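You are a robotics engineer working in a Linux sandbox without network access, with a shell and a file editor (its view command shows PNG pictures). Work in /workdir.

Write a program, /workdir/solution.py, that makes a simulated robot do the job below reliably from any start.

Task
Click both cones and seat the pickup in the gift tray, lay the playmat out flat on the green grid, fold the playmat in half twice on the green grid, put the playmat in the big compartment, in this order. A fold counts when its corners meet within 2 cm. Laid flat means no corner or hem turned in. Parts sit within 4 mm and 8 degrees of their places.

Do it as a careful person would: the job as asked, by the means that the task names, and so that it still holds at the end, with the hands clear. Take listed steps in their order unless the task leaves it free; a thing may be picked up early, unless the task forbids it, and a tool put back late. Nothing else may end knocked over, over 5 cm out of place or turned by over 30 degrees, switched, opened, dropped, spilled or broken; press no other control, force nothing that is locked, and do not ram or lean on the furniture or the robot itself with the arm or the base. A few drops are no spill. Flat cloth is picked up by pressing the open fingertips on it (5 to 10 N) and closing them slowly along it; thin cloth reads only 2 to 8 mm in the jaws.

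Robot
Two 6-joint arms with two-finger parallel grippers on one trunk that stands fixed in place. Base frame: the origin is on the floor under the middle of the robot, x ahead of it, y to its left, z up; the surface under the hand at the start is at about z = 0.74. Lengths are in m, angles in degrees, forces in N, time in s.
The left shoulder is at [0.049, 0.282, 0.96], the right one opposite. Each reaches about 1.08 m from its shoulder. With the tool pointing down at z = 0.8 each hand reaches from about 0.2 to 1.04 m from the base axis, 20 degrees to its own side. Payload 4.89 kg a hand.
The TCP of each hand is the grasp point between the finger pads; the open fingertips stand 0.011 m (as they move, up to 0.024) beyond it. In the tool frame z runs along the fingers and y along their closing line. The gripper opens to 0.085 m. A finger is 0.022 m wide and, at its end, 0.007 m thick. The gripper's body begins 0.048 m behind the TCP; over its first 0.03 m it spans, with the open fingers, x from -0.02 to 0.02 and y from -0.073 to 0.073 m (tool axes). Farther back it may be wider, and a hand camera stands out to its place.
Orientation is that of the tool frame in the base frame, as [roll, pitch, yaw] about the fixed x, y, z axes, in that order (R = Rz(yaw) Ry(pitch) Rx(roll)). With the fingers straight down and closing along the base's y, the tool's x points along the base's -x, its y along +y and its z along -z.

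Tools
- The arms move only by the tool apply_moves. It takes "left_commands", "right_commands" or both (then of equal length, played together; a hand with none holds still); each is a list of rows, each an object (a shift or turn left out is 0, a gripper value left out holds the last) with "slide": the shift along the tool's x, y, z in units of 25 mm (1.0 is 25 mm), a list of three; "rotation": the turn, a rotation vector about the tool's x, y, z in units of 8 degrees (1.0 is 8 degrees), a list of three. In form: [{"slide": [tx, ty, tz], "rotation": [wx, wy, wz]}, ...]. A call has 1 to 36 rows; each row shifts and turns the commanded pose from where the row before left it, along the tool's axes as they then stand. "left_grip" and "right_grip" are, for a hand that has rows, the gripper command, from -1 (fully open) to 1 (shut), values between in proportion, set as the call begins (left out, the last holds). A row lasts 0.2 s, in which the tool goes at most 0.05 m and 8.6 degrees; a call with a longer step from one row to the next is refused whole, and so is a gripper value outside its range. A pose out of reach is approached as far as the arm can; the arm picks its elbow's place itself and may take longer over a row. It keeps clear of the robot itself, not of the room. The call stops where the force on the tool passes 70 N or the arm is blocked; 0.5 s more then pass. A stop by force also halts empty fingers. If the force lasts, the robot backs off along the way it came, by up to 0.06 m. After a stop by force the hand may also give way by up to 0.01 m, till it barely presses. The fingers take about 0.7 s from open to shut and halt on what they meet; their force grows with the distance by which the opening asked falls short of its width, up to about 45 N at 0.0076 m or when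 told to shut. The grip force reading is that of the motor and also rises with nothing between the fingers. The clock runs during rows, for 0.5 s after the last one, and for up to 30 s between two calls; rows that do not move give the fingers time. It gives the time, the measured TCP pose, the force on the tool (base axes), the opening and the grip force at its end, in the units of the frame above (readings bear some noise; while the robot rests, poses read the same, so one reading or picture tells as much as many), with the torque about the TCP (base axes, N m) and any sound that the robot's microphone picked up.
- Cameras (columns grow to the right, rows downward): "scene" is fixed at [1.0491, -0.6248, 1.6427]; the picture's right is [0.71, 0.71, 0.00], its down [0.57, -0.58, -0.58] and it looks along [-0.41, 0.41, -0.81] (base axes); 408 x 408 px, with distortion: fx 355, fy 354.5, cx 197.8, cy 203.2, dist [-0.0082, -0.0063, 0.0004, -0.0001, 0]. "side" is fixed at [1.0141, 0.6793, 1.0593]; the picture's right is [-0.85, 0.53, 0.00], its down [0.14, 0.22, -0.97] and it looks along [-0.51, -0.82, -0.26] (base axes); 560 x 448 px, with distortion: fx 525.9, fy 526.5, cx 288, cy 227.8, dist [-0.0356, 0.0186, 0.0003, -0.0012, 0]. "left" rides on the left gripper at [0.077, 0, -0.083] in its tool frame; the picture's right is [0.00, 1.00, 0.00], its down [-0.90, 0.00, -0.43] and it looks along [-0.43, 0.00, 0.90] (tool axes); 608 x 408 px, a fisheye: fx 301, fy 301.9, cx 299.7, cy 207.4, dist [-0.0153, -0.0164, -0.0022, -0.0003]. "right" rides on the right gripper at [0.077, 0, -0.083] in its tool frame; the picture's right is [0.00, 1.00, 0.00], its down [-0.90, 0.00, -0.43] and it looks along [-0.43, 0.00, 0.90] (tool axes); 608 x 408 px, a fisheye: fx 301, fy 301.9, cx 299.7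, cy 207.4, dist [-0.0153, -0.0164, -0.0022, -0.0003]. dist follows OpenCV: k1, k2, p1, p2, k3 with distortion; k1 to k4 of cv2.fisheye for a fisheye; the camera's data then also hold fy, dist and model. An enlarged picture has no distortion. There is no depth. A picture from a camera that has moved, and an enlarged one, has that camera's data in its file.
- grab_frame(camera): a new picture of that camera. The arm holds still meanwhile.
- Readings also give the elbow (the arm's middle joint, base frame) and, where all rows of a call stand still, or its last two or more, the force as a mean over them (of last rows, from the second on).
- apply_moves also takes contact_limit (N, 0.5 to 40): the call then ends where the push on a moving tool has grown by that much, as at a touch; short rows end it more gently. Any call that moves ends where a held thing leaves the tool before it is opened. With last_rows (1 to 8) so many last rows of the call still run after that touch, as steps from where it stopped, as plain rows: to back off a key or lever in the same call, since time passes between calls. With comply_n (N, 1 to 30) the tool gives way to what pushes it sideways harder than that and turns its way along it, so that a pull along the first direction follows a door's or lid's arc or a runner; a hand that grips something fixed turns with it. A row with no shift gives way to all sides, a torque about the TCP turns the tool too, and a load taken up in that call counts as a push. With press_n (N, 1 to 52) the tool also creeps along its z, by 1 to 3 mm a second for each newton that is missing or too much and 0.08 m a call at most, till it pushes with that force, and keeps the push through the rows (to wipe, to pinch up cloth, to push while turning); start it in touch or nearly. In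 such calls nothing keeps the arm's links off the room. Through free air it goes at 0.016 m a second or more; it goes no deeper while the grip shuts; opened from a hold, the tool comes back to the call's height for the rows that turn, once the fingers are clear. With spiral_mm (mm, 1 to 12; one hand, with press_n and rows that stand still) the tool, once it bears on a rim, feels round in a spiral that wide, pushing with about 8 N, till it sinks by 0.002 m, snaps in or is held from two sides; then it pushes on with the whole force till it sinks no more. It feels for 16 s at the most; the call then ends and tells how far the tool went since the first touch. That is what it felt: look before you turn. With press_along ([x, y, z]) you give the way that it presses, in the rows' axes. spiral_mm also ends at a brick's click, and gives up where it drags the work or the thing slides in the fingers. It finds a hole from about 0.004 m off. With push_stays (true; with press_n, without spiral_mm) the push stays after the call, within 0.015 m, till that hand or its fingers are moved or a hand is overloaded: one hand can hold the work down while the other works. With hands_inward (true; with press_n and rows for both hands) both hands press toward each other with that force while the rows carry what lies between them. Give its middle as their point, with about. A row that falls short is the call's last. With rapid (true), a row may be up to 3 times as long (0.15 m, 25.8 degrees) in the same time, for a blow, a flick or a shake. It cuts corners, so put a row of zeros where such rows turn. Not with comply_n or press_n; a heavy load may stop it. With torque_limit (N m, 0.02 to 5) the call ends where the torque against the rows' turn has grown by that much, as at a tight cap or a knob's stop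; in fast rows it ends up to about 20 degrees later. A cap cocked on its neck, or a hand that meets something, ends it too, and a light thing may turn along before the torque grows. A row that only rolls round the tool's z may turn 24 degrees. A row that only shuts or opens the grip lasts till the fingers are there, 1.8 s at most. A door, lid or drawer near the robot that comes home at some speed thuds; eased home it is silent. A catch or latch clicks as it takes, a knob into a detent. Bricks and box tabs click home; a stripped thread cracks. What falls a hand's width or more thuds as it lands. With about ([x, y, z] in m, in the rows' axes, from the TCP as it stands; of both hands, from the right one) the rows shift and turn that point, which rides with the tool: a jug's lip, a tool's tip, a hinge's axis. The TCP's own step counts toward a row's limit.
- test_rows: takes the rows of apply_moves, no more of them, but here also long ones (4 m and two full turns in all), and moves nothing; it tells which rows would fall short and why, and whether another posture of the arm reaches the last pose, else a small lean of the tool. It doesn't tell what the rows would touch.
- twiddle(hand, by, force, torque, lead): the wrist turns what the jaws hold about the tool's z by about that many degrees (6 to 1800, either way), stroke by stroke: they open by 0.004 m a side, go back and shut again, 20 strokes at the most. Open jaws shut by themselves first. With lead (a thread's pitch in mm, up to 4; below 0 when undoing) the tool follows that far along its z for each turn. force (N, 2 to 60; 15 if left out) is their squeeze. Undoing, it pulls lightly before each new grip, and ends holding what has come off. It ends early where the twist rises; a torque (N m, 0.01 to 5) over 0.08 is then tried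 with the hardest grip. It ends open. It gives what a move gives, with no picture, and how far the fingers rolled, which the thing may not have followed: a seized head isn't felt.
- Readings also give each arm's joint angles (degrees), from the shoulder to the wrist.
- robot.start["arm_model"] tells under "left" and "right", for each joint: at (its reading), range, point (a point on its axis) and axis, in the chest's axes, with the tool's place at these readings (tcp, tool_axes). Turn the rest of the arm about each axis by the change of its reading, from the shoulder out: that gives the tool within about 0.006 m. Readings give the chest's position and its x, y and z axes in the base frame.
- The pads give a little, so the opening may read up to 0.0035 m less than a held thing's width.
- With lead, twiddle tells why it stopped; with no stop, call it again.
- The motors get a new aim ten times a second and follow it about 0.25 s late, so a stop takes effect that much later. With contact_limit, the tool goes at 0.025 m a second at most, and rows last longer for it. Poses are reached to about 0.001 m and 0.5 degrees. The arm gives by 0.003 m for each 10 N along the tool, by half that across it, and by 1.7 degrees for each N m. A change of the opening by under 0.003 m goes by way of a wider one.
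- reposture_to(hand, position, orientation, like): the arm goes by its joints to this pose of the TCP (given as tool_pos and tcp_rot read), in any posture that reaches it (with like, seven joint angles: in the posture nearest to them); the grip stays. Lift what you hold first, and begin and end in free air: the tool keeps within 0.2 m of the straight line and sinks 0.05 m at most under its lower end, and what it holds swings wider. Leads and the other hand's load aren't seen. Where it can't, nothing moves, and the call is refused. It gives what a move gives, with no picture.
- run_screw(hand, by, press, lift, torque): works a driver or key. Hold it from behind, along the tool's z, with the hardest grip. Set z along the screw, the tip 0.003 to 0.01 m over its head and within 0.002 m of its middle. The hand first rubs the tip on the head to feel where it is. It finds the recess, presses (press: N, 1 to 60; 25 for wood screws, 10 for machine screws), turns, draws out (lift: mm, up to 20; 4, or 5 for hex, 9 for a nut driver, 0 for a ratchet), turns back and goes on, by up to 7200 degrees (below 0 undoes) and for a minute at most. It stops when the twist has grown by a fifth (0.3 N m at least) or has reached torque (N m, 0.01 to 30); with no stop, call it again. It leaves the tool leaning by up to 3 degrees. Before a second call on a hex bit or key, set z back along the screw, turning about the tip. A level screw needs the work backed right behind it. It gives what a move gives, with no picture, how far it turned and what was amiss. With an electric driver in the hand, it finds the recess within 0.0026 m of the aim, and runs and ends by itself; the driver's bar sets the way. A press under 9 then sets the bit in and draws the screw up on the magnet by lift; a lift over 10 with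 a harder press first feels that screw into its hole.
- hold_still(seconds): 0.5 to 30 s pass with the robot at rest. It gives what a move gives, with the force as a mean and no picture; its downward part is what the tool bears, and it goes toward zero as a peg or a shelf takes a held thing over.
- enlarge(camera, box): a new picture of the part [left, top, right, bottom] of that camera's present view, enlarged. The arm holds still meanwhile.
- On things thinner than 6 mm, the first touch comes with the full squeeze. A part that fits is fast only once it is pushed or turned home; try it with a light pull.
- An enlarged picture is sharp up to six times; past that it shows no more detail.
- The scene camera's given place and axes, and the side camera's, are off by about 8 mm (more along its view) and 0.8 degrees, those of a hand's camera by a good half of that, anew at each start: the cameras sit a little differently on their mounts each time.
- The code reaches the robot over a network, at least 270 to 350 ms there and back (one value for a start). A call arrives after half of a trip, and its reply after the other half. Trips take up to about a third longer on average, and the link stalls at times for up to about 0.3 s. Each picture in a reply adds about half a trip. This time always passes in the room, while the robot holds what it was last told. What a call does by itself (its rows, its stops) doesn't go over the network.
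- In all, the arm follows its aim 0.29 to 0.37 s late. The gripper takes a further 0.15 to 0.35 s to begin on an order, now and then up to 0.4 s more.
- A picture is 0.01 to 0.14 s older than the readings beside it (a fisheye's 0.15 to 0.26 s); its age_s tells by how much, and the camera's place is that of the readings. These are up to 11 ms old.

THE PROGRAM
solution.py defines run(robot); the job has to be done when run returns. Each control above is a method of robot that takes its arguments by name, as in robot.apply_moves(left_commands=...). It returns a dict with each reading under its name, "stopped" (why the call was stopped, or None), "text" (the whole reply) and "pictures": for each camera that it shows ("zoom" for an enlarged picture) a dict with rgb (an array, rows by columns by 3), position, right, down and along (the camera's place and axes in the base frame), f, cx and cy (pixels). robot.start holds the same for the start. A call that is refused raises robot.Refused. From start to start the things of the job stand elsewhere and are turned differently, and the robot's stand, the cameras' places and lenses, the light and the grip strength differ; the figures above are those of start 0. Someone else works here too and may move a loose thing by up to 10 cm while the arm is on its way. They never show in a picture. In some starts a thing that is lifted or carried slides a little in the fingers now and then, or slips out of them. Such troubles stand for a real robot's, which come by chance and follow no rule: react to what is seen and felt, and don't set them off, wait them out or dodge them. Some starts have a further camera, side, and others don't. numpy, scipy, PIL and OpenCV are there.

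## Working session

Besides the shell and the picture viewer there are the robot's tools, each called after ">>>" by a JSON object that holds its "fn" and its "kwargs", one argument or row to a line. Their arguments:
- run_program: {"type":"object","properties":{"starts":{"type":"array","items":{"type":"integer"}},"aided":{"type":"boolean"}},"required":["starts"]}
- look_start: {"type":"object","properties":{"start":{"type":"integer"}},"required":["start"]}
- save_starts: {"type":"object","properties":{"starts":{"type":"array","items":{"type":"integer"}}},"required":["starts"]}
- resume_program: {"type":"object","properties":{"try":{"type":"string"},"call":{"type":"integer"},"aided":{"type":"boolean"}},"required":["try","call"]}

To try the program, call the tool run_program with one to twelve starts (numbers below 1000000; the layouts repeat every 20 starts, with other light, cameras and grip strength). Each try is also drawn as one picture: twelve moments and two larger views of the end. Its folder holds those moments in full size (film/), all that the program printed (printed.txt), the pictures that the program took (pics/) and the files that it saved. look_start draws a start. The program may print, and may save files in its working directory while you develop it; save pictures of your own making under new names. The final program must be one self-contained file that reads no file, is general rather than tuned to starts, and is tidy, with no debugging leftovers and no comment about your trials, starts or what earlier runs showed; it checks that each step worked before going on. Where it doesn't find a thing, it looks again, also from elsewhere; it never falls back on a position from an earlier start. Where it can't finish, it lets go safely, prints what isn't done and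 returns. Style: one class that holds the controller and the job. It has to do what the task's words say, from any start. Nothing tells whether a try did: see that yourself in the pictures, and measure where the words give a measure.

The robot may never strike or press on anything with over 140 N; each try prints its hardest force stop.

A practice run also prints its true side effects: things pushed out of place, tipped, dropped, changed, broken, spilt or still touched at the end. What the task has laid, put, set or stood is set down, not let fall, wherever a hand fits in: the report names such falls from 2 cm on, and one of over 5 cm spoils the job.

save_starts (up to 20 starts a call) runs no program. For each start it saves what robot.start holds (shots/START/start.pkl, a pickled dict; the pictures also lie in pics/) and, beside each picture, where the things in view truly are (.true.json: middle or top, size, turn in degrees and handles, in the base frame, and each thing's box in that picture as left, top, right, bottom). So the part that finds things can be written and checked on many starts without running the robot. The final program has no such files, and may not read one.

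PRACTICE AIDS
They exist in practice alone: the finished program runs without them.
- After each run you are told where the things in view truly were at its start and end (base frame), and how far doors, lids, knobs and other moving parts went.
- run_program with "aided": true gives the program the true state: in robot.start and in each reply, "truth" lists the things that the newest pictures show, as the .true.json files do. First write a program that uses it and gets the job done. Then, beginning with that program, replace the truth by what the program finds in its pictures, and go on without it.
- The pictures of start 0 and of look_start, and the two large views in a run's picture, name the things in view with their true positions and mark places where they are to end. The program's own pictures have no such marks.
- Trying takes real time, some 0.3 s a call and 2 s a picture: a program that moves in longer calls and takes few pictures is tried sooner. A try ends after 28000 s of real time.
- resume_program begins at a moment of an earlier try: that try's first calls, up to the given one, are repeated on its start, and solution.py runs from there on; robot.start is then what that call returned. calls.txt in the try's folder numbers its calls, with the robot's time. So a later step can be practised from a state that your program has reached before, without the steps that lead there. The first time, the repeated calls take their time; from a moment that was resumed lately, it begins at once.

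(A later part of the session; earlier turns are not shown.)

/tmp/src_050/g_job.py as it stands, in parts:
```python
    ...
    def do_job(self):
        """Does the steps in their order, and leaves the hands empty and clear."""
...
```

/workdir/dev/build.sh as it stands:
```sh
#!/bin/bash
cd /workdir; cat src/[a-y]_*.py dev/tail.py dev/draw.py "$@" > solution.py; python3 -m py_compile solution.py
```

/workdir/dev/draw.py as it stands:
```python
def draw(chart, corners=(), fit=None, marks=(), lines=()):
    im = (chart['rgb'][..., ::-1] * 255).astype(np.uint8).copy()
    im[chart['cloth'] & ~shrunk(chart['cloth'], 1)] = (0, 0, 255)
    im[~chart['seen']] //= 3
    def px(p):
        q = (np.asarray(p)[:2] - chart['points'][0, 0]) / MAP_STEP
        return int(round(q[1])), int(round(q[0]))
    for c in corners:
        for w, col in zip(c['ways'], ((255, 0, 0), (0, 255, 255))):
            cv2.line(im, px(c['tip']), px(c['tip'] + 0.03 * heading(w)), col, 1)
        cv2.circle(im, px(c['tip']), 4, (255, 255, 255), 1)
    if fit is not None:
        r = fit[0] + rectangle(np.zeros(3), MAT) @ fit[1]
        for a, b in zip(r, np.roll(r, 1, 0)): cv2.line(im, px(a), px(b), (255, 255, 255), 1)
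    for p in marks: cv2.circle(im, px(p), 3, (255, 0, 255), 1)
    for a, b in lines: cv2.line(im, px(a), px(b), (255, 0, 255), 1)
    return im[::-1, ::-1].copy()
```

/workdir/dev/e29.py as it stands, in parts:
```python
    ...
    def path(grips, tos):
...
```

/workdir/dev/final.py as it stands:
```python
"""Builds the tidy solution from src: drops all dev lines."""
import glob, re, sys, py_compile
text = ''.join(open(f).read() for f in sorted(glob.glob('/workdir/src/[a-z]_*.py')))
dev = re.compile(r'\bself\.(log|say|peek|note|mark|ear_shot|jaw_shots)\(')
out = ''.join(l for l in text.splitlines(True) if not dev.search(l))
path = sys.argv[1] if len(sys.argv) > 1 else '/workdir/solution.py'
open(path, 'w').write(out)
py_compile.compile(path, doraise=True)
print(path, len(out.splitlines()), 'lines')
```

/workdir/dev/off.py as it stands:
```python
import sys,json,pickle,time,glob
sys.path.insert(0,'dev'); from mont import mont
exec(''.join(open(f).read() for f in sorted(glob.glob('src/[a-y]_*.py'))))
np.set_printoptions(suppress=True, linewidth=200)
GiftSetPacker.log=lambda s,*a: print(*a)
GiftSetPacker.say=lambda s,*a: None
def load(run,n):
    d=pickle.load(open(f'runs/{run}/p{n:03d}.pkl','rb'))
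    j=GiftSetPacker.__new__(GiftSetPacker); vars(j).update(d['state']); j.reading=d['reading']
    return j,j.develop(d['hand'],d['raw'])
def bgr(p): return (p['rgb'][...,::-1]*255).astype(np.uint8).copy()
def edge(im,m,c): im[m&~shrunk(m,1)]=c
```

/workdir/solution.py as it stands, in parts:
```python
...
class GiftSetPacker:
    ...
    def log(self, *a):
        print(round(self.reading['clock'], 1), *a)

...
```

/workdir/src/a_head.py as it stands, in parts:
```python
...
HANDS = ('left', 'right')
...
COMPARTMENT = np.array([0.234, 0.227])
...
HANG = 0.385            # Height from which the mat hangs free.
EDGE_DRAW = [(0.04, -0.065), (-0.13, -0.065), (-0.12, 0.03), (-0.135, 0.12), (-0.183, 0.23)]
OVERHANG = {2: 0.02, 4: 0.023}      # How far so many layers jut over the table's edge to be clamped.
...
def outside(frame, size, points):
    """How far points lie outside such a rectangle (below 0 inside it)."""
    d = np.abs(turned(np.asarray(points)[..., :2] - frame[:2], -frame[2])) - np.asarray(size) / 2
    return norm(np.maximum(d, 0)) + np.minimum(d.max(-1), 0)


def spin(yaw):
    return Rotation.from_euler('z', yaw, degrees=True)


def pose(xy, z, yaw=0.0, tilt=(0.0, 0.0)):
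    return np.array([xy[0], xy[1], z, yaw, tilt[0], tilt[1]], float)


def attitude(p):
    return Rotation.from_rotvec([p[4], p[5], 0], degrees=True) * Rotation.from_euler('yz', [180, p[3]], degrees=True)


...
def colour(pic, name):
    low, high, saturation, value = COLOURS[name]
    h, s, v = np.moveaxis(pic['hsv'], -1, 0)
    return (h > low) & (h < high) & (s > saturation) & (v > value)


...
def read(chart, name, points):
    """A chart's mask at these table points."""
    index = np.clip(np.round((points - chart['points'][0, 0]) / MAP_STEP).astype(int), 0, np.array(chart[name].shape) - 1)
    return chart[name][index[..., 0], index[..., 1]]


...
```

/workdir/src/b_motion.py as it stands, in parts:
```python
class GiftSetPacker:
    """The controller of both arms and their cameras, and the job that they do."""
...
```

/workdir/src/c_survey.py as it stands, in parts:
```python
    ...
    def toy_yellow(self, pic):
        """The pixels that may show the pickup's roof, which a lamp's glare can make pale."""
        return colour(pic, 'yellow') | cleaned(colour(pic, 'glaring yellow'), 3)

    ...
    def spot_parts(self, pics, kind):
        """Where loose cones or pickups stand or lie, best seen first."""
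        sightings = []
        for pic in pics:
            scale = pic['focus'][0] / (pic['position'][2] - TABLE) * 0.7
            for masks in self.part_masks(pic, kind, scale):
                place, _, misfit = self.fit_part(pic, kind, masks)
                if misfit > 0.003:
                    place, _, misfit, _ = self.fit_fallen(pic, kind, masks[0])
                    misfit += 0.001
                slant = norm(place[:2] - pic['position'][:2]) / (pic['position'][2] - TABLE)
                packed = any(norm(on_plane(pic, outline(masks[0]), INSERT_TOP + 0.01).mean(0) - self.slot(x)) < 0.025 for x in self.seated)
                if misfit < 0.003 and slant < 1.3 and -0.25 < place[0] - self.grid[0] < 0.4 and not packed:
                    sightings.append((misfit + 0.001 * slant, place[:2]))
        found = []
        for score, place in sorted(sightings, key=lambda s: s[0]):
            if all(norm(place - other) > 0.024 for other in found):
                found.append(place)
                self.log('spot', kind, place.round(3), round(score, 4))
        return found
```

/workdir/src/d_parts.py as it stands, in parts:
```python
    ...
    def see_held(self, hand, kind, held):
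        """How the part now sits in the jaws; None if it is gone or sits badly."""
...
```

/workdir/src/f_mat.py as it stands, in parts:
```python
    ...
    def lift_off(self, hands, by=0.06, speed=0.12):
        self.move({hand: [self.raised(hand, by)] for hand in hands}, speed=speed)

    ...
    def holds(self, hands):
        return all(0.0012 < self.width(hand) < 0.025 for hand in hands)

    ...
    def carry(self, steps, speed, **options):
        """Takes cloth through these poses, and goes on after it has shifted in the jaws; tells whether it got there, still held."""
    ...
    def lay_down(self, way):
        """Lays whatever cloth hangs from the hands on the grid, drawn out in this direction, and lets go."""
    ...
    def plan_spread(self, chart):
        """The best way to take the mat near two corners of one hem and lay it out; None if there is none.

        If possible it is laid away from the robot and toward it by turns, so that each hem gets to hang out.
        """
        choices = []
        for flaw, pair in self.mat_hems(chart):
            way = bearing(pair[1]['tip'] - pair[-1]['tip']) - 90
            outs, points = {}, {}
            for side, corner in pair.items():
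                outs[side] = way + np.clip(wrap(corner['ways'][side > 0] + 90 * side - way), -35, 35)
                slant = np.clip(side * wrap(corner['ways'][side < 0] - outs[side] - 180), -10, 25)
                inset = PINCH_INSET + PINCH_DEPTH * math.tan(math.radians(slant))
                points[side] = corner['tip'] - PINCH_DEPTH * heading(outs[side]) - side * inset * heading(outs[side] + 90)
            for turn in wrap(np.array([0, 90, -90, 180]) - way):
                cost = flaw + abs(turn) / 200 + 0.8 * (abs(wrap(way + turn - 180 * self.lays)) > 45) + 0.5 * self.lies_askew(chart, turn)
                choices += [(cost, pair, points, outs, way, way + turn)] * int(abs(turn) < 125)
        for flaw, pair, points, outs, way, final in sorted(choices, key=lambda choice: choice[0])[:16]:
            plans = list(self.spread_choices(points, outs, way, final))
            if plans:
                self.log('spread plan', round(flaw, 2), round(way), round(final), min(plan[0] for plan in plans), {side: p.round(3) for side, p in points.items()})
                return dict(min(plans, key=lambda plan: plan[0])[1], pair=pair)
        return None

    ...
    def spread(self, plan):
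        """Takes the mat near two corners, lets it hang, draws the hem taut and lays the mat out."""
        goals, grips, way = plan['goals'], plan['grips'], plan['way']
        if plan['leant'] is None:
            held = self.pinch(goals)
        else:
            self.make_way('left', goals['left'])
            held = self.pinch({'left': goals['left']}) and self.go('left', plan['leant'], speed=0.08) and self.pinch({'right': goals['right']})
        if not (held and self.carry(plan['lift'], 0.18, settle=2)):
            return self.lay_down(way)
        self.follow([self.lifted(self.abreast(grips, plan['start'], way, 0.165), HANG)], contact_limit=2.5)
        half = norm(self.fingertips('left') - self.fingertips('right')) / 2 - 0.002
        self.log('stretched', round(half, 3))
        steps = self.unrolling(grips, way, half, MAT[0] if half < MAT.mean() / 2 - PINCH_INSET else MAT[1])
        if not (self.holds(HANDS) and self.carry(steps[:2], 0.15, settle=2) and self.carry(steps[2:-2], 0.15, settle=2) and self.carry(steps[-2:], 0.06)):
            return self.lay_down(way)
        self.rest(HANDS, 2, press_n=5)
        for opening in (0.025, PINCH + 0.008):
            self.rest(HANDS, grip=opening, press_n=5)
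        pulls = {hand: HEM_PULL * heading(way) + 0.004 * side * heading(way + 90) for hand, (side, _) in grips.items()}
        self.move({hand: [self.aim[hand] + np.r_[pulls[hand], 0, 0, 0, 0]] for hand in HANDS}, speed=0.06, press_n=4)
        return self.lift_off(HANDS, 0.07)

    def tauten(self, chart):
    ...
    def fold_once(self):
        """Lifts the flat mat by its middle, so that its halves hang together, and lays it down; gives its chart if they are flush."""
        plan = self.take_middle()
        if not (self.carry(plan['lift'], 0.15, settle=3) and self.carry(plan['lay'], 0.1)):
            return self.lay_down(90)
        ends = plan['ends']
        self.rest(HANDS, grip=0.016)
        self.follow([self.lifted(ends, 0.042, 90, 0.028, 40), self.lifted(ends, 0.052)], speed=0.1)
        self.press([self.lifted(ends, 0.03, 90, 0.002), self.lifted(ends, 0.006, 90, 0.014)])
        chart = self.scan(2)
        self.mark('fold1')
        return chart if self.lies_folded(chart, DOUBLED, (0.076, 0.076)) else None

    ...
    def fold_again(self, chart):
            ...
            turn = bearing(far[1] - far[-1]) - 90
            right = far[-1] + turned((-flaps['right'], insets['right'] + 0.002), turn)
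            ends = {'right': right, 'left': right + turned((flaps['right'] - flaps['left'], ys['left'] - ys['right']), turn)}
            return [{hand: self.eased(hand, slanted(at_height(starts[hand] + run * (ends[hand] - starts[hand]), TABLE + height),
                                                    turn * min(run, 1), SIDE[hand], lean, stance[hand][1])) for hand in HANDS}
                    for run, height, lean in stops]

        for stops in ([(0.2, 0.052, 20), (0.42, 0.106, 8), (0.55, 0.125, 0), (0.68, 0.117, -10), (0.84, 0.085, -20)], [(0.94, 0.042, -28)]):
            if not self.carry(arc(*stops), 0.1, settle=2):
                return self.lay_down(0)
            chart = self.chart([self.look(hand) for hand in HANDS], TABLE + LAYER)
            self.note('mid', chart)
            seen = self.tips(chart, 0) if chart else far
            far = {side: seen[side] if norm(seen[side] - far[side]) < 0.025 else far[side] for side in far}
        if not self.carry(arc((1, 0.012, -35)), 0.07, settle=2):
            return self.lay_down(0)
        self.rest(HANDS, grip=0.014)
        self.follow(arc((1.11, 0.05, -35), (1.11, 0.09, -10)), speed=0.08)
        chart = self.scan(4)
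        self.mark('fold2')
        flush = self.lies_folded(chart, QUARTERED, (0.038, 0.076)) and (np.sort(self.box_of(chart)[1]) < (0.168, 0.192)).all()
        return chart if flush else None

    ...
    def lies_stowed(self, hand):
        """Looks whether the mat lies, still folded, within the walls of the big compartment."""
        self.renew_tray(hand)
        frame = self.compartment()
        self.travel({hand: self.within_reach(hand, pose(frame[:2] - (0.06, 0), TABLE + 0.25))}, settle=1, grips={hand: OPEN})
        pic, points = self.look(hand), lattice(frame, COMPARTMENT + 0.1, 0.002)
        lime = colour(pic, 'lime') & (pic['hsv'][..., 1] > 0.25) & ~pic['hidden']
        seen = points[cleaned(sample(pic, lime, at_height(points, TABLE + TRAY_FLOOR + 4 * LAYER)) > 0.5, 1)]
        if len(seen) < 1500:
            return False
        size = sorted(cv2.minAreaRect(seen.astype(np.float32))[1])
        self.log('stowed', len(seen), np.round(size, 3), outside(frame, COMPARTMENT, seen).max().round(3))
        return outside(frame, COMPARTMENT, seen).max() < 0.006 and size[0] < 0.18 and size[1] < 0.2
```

```bash
cd /workdir; python3 - <<'EOF'
p='src/f_mat.py'; s=open(p).read()
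s=s.replace("        return outside(frame, COMPARTMENT, seen).max() < 0.006 and size[0] < 0.18 and size[1] < 0.2\n",
            "        return outside(frame, COMPARTMENT, seen).max() < 0.006 and size[0] < 0.18 and 0.164 < size[1] < 0.2\n")
s=s.replace("""        if not (held and self.carry(plan['lift'], 0.18, settle=2)):
            return self.lay_down(way)
""","""        if not (held and self.carry(plan['lift'], 0.18, settle=2)):
            self.lay_down(way)
            return
""")
s=s.replace("""        if not (self.holds(HANDS) and self.carry(steps[:2], 0.15, settle=2) and self.carry(steps[2:-2], 0.15, settle=2) and self.carry(steps[-2:], 0.06)):
            return self.lay_down(way)
""","""        legs = ((steps[:2], 0.15, 2), (steps[2:-2], 0.15, 2), (steps[-2:], 0.06, 0))
        if not (self.holds(HANDS) and all(self.carry(leg, speed, settle=settle) for leg, speed, settle in legs)):
            self.lay_down(way)
            return
""")
s=s.replace("        return self.lift_off(HANDS, 0.07)\n","        self.lift_off(HANDS, 0.07)\n")
s=s.replace("""and self.carry(plan['lay'], 0.1)):
            return self.lay_down(90)
""","""and self.carry(plan['lay'], 0.1)):
            self.lay_down(90)
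            return None
""")
s=s.replace("""0.1, settle=2):
                return self.lay_down(0)
""","""0.1, settle=2):
                self.lay_down(0)
                return None
""")
s=s.replace("""0.07, settle=2):
            return self.lay_down(0)
""","""0.07, settle=2):
            self.lay_down(0)
            return None
""")
s=s.replace("""        for flaw, pair, points, outs, way, final in sorted(choices""","""        for _, pair, points, outs, way, final in sorted(choices""")
s=s.replace("self.log('spread plan', round(flaw, 2),","self.log('spread plan', round(_, 2),")
open(p,'w').write(s)
p='src/a_head.py'; s=open(p).read()
s=s.replace("""EDGE_DRAW = [(0.04,""","""# Height over the mat's hanging length, and distance from the table's edge, of the hands that draw it up over that edge.
EDGE_DRAW = [(0.04,""")
open(p,'w').write(s)
EOF
grep -n "return self.lay_down" src/*.py
cat > dev/lint.py <<'EOF'
import ast, sys, re
src = open(sys.argv[1]).read(); tree = ast.parse(src)
names = [n for n in ast.walk(tree) if isinstance(n, ast.Name)]
loads = {n.id for n in names if isinstance(n.ctx, ast.Load)}
attrs = [n for n in ast.walk(tree) if isinstance(n, ast.Attribute)]
aloads = {n.attr for n in attrs if isinstance(n.ctx, ast.Load)}
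import builtins
defined = set(dir(builtins))
for n in ast.walk(tree):
    if isinstance(n, (ast.FunctionDef, ast.ClassDef)): defined.add(n.name)
    if isinstance(n, ast.arg): defined.add(n.arg)
    if isinstance(n, ast.alias): defined.add((n.asname or n.name).split('.')[0])
    if isinstance(n, ast.Name) and isinstance(n.ctx, ast.Store): defined.add(n.id)
    if isinstance(n, ast.ExceptHandler) and n.name: defined.add(n.name)
print('undefined', loads - defined)
for n in tree.body:
    if isinstance(n, ast.Assign):
        for t in n.targets:
            if isinstance(t, ast.Name) and t.id not in loads: print('unused const', t.id)
    if isinstance(n, ast.FunctionDef) and n.name not in loads: print('unused fn', n.name)
    if isinstance(n, ast.ClassDef):
        methods = {m.name for m in n.body if isinstance(m, ast.FunctionDef)}
        stored = {a.attr for a in attrs if isinstance(a.ctx, ast.Store)}
        for m in methods - aloads: print('unused method', m)
        for a in attrs:
            if isinstance(a.value, ast.Name) and a.value.id == 'self' and a.attr not in methods | stored: print('unknown attr', a.attr, a.lineno)
        print('unused attrs', stored - aloads)
for f in ast.walk(tree):
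    if isinstance(f, ast.FunctionDef):
        st = {n.id for n in ast.walk(f) if isinstance(n, ast.Name) and isinstance(n.ctx, ast.Store)} | {a.arg for a in f.args.args}
        ld = {n.id for n in ast.walk(f) if isinstance(n, ast.Name) and isinstance(n.ctx, ast.Load)}
        if st - ld - {'_', 'self'}: print('unused in', f.name, st - ld - {'_', 'self'})
print('long lines', sum(len(l) > 140 for l in src.splitlines()), max(map(len, src.splitlines())))
EOF
python3 dev/final.py; python3 dev/lint.py solution.py
```

```text
/workdir/solution.py 2003 lines
undefined set()
unused method __init__
unused attrs set()
unused in spot_parts {'score'}
unused in cone_yaw {'hue'}
long lines 16 158
```

```bash
cd /workdir; sed -i 's/        hue, saturation, value = np.moveaxis(pic\[.hsv.\], -1, 0)/        _, saturation, value = np.moveaxis(pic['"'"'hsv'"'"'], -1, 0)/' src/d_parts.py
sed -i 's/for score, place in sorted(sightings/for _, place in sorted(sightings/; s/place.round(3), round(score, 4))/place.round(3), round(_, 4))/' src/c_survey.py
cat > dev/t33.py <<'EOF'
exec(open('/workdir/dev/off.py').read())
import os, re
for run in sorted(os.path.basename(r) for r in glob.glob('runs/051_*')):
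    for f in sorted(glob.glob(f'runs/{run}/p*.pkl')):
        n = int(f[-7:-4]); d = pickle.load(open(f, 'rb'))
        w = d['reading'][d['hand'] + '_gripper_width']
        if d['raw'].get('model') == 'fisheye' or not 0.024 < w < 0.034: continue
        j, pic = load(run, n); hand = d['hand']
        roof = j.toy_yellow(pic)
        if colour(pic, 'blue').sum() < 3000 or pic['focus'][0] < 500: continue
        j.zoom = lambda *a: pic
        best = None
        for yaw in (0, 180):
            held = (np.array([0, 0, 0.0335]), attitude(pose((0, 0), 0, 0)).inv() * spin(yaw), w)
            GiftSetPacker.log = lambda s, *a: None
            r = j.see_held(hand, 'pickup', held)
            if r is not None: best = (yaw, r[0].round(4))
        print(run, n, 'f', round(pic['focus'][0]), 'roof', roof.sum(), 'plain', colour(pic, 'yellow').sum(), best)
EOF
python3 dev/t33.py 2>&1 | tail -50
```

```text
051_start21 28 f 670 roof 10909 plain 10909 (180, array([-0.0004,  0.0008,  0.0373]))
051_start21 30 f 665 roof 10104 plain 10104 (180, array([-0.0023, -0.001 ,  0.0429]))
051_start22 25 f 586 roof 10368 plain 10368 (180, array([-0.0001,  0.0017,  0.0368]))
051_start22 27 f 585 roof 10295 plain 10295 (180, array([0.0012, 0.0017, 0.0369]))
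051_start23 25 f 652 roof 10252 plain 10252 (0, array([-0.0003, -0.    ,  0.0355]))
051_start23 27 f 652 roof 10223 plain 10223 (0, array([0.0003, 0.0005, 0.0358]))
051_start30 27 f 615 roof 12173 plain 12173 (180, array([0.0011, 0.0009, 0.0363]))
051_start31 25 f 638 roof 9964 plain 9964 (0, array([-0.0006,  0.0003,  0.0353]))
051_start31 27 f 638 roof 9926 plain 9926 (0, array([-0.0011,  0.0008,  0.0353]))
051_start32 33 f 659 roof 11009 plain 11009 (0, array([0.0016, 0.0001, 0.0335]))
051_start32 35 f 657 roof 9982 plain 9982 (0, array([-0.0003,  0.0005,  0.0354]))
051_start34 27 f 677 roof 11754 plain 11754 (180, array([-0.0003,  0.0004,  0.0362]))
051_start34 33 f 657 roof 11200 plain 11200 (180, array([0.0027, 0.0001, 0.0335]))
051_start34 37 f 662 roof 11287 plain 11287 None
051_start34 42 f 657 roof 11468 plain 11468 (180, array([0.018 , 0.0017, 0.018 ]))
051_start34 44 f 662 roof 10941 plain 10941 (180, array([-0.0004,  0.    ,  0.0358]))
051_start34 46 f 663 roof 11016 plain 11016 (180, array([-0.0006, -0.0001,  0.0359]))
051_start35 25 f 692 roof 11121 plain 11121 (180, array([-0.0011,  0.0017,  0.0367]))
051_start35 27 f 693 roof 9766 plain 9766 (180, array([-0.0028,  0.0013,  0.0369]))
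051_start36 24 f 687 roof 11337 plain 11337 (180, array([-0.0013,  0.0006,  0.0357]))
051_start36 26 f 687 roof 11196 plain 11196 (180, array([-0.0012,  0.0006,  0.0364]))
051_start37 28 f 590 roof 10534 plain 10534 (180, array([ 0.    , -0.    ,  0.0359]))
051_start37 33 f 596 roof 10579 plain 10579 (180, array([-0.0006,  0.0001,  0.036 ]))
051_start37 35 f 594 roof 10620 plain 10620 (180, array([-0.0005,  0.0019,  0.0377]))
051_start38 25 f 644 roof 11495 plain 11495 (180, array([-0.0009, -0.0003,  0.0335]))
051_start38 27 f 644 roof 11123 plain 11123 (180, array([-0.001 ,  0.0006,  0.0335]))
051_start39 25 f 701 roof 11438 plain 11438 (0, array([ 0.0024, -0.0002,  0.0335]))
051_start39 27 f 710 roof 11142 plain 11139 (0, array([ 0.0016, -0.0001,  0.0335]))
051_start39 29 f 710 roof 10972 plain 10972 (0, array([ 0.0017, -0.0001,  0.0335]))
```

```bash
cd /workdir; cat dev/tail.py
```

```text
    # ---- dev only
    def log(self, *a):
        print(round(self.reading['clock'], 1), *a)

    def say(self, tag, h):
        l = self.reading
        extra = [x for x in l['text'].split('\n') if not x.startswith(('left', 'right', 'clock', 'chest'))]
        print(round(l['clock'], 1), tag, h, self.measured(h).round(4).tolist(), 'F', l[h + '_force'], 'w', l[h + '_gripper_width'], 'gf', l[h + '_grip_force'], extra)

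    def peek(self, tag, near=None):
        _peeks[0] += 1
        if PEEK and near:
            _peeks[0] -= 1
            c = closeup(self, tag, self.fingertips(near) * [1, 1, 0] + [0, -0.04, TABLE + 0.02], 60 if 'side' in CAMS else 40, 'side' if 'side' in CAMS else 'scene')
            if c is not None: print(round(self.reading['clock'], 1), tag, (c - [0, 0, TABLE]).round(3).tolist())
        elif PEEK and 'side' in CAMS:
            c = snap(self, f'{_peeks[0]:02d}_{tag}', 'side', [110, 90, 430, 410])
        elif PEEK:
            c = snap(self, f'{_peeks[0]:02d}_{tag}', 'scene', [80, 70, 330, 320])
        else:
            return True
        if c is not None: print('     gaps', gaps(c))
        return True

    def ear_shot(self, tip):
        c = closeup(self, 'ear', at_height(tip, TABLE), 20, 'side' if 'side' in CAMS else 'scene') if PEEK else None
        if c is not None: truth(self, 'ear')

    def jaw_shots(self, tag, hands):
        for h in hands if PEEK else ():
            _peeks[0] += 1
            pic = self.zoom(h, self.fingertips(h), 0.055)
            cv2.imwrite(f'x_{_peeks[0]:02d}_{tag}_{h}.png', (pic['rgb'][..., ::-1] * 255).astype(np.uint8))

    def mark(self, name):
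        _marks[name] = _marks.get(name, -1) + 1
        if name != 'scan': truth(self, name)
        save_state(self, name + (str(_marks[name]) if _marks[name] else ''))

    def note(self, tag, chart, layers=0):
        _peeks[0] += 1
        c = truth(self, tag)
        if chart is None: return
        if layers == 1:
            frame, size = self.box_of(chart)
            self.log('flatness', frame.round(3), size.round(3), round(chart['cloth'].sum() * MAP_STEP ** 2 / MAT.prod(), 3), read(chart, 'border', self.four_tips(chart)).round(3),
                     read(chart, 'border', chart['rim']).min().round(3), outside(self.grid, GRID, chart['rim']).max().round(3), self.lies_open(chart), self.lies_flat(chart))
            self.mark('scan')
        im = draw(chart, self.mat_corners(chart) if layers == 1 else (), None, ())
        if c is not None:
            for k, p in enumerate(c):
                q = (p[:2] - chart['points'][0, 0]) / MAP_STEP
                at = (int(im.shape[1] - 1 - round(q[1])), int(im.shape[0] - 1 - round(q[0])))
                cv2.circle(im, at, 2, (0, 0, 0), -1); cv2.putText(im, 'ABCD'[k], (at[0] + 5, at[1]), 0, 0.4, (0, 0, 0))
        cv2.imwrite(f'x_{_peeks[0]:02d}_{tag}{layers}.png', im[50:-50, 50:-50])

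_peeks = [0]
_marks = {}
PEEK = True
CAMS = ['side']
import pickle as _pk
np.set_printoptions(suppress=True, linewidth=200)
_dev = GiftSetPacker.develop
_count = [0]
def _develop(self, hand, raw):
    _count[0] += 1
    _pk.dump({'hand': hand, 'raw': raw, 'reading': {k: v for k, v in self.reading.items() if k != 'pictures'},
              'state': {k: v for k, v in vars(self).items() if k not in ('robot', 'reading', 'first')}}, open(f'p{_count[0]:03d}.pkl', 'wb'))
    self.pic_no = _count[0]
    return _dev(self, hand, raw)
GiftSetPacker.develop = _develop

_truth = {}
class _Spy:
    def __init__(self, robot):
        self._r = robot
        self.start, self.Refused = robot.start, robot.Refused
        self.n = 0
    def __getattr__(self, name):
        f = getattr(self._r, name)
        def call(**kw):
            r = f(**kw)
            self.n += 1
            for t in r.get('truth') or []:
                _truth[t['name']] = t
            return r
        return call

def truth(j, tag=''):
    t = _truth.get('playmat')
    if t:
        print(round(j.reading['clock'], 1), 'call', j.robot.n, 'pic', _count[0], tag, 'TRUE', ((np.array(t['own_corners']) - [0, 0, TABLE]) * 1000).round().astype(int).tolist(), t.get('lies_open'))
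        return np.array(t['own_corners'])

def snap(j, name, cam='side', box=None):
    rep = j.robot.grab_frame(camera=cam) if box is None else j.robot.enlarge(camera=cam, box=box)
    cv2.imwrite(f'x_{name}.png', rep['pictures'][cam if box is None else 'zoom']['rgb'][..., ::-1])
    return truth(j, name)

def gaps(c):
    return {a + b: round(float(norm(c['ABCD'.index(a)] - c['ABCD'.index(b)])) * 1000) for a, b in itertools.combinations('ABCD', 2)}

import os as _os, time as _time
def save_state(j, name):
    _pk.dump({k: v for k, v in vars(j).items() if k not in ('robot', 'reading', 'room')}, open(f'state_{name}.pkl', 'wb'))
    print('STATE', name, 'call', j.robot.n, 'clock', j.reading['clock'], 'wall', round(_time.time() - _t0))
_t0 = _time.time()
import sys as _sys, traceback as _tb
RUN, START = [int(x) for x in _os.path.basename(_os.getcwd()).split('_start')] if '_start' in _os.getcwd() else (0, 0)
def logged(f):
    def run(robot):
        out, _sys.stdout = _sys.stdout, open('log.txt', 'w', buffering=1)
        try:
            f(_Spy(robot))
        except Exception:
            _tb.print_exc(file=_sys.stdout); print('EXC', _tb.format_exc().splitlines()[-1], file=out)
        print('wall', round(_time.time() - _t0), _time.ctime())
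        _sys.stdout = out
    return run
def restored(robot, run, name):
    j = GiftSetPacker.__new__(GiftSetPacker)
    vars(j).update(_pk.load(open(f'/workdir/runs/{run:03d}_start{START}/state_{name}.pkl', 'rb')))
    j.robot, j.reading = robot, robot.start
    j.lays = getattr(j, 'lays', 1)
    return j

def closeup(j, name, point, half=45, cam='side'):
    c = CAM0[cam]
    d = np.asarray(point, float) - c['position']
    u, v = c['cx'] + c['f'] * (d @ c['right']) / (d @ c['along']), c['cy'] + c['f'] * (d @ c['down']) / (d @ c['along'])
    h, w = c['rgb'].shape[:2]
    u, v = np.clip(u, half, w - half), np.clip(v, half, h - half)
    _peeks[0] += 1
    rep = j.robot.enlarge(camera=cam, box=[int(u - half), int(v - half), int(u + half), int(v + half)])
    cv2.imwrite(f'x_{_peeks[0]:02d}_{name}.png', rep['pictures']['zoom']['rgb'][..., ::-1])
    return np.array(_truth['playmat']['own_corners']) if 'playmat' in _truth else None
CAM0 = {}
def fingertips(j, h):
    p = j.measured(h)
    return p[:3] + attitude(p).apply([0, 0, tip_length(j.width(h))])
```

```bash
cd /workdir; cat > dev/e44.py <<'EOF'
PEEK = False
@logged
def run(robot):
    GiftSetPacker(robot).do_job()
EOF
dev/build.sh dev/e44.py && python3 dev/t30.py 2>&1 | tail -8; rm -rf /tmp/src_052; cp -r src /tmp/src_052
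```

```text
487.0 pinched right [0.7, -0.45, 0.8023, 0.0, -0.0, -0.0] F [0.6, 0.1, -0.8] w 0.0025 gf 0.1 ['']
490.1 LAY DOWN None [0.013999999999999999, 0.0025]
510.8 heap left [0.6879, -0.5032, 0.7794, 87.0, -33.0717, -22.5003] F [0.4, -0.8, 0.1] w 0.0025 gf 0.0 ['']
520.2 towed left [0.4744, -0.0802, 0.784, -0.0, 0.0, -0.0] F [0.4, -0.8, 0.1] w 0.0025 gf 0.0 ['']
522.8 smooth [0.558 0.013]
530.6 LAY DOWN None [0.005999999999999998, 0.044]
549.4 wall right [0.7606, -0.3485, 0.782, -30.9258, -0.0, 0.0] F [0.6, 0.1, -0.8] w 0.0025 gf 0.1 ['']
551.9 slid right [0.7606, -0.4485, 0.782, -30.9258, -0.0, 0.0] F [0.6, 0.1, -0.8] w 0.0025 gf 0.1 ['']
```

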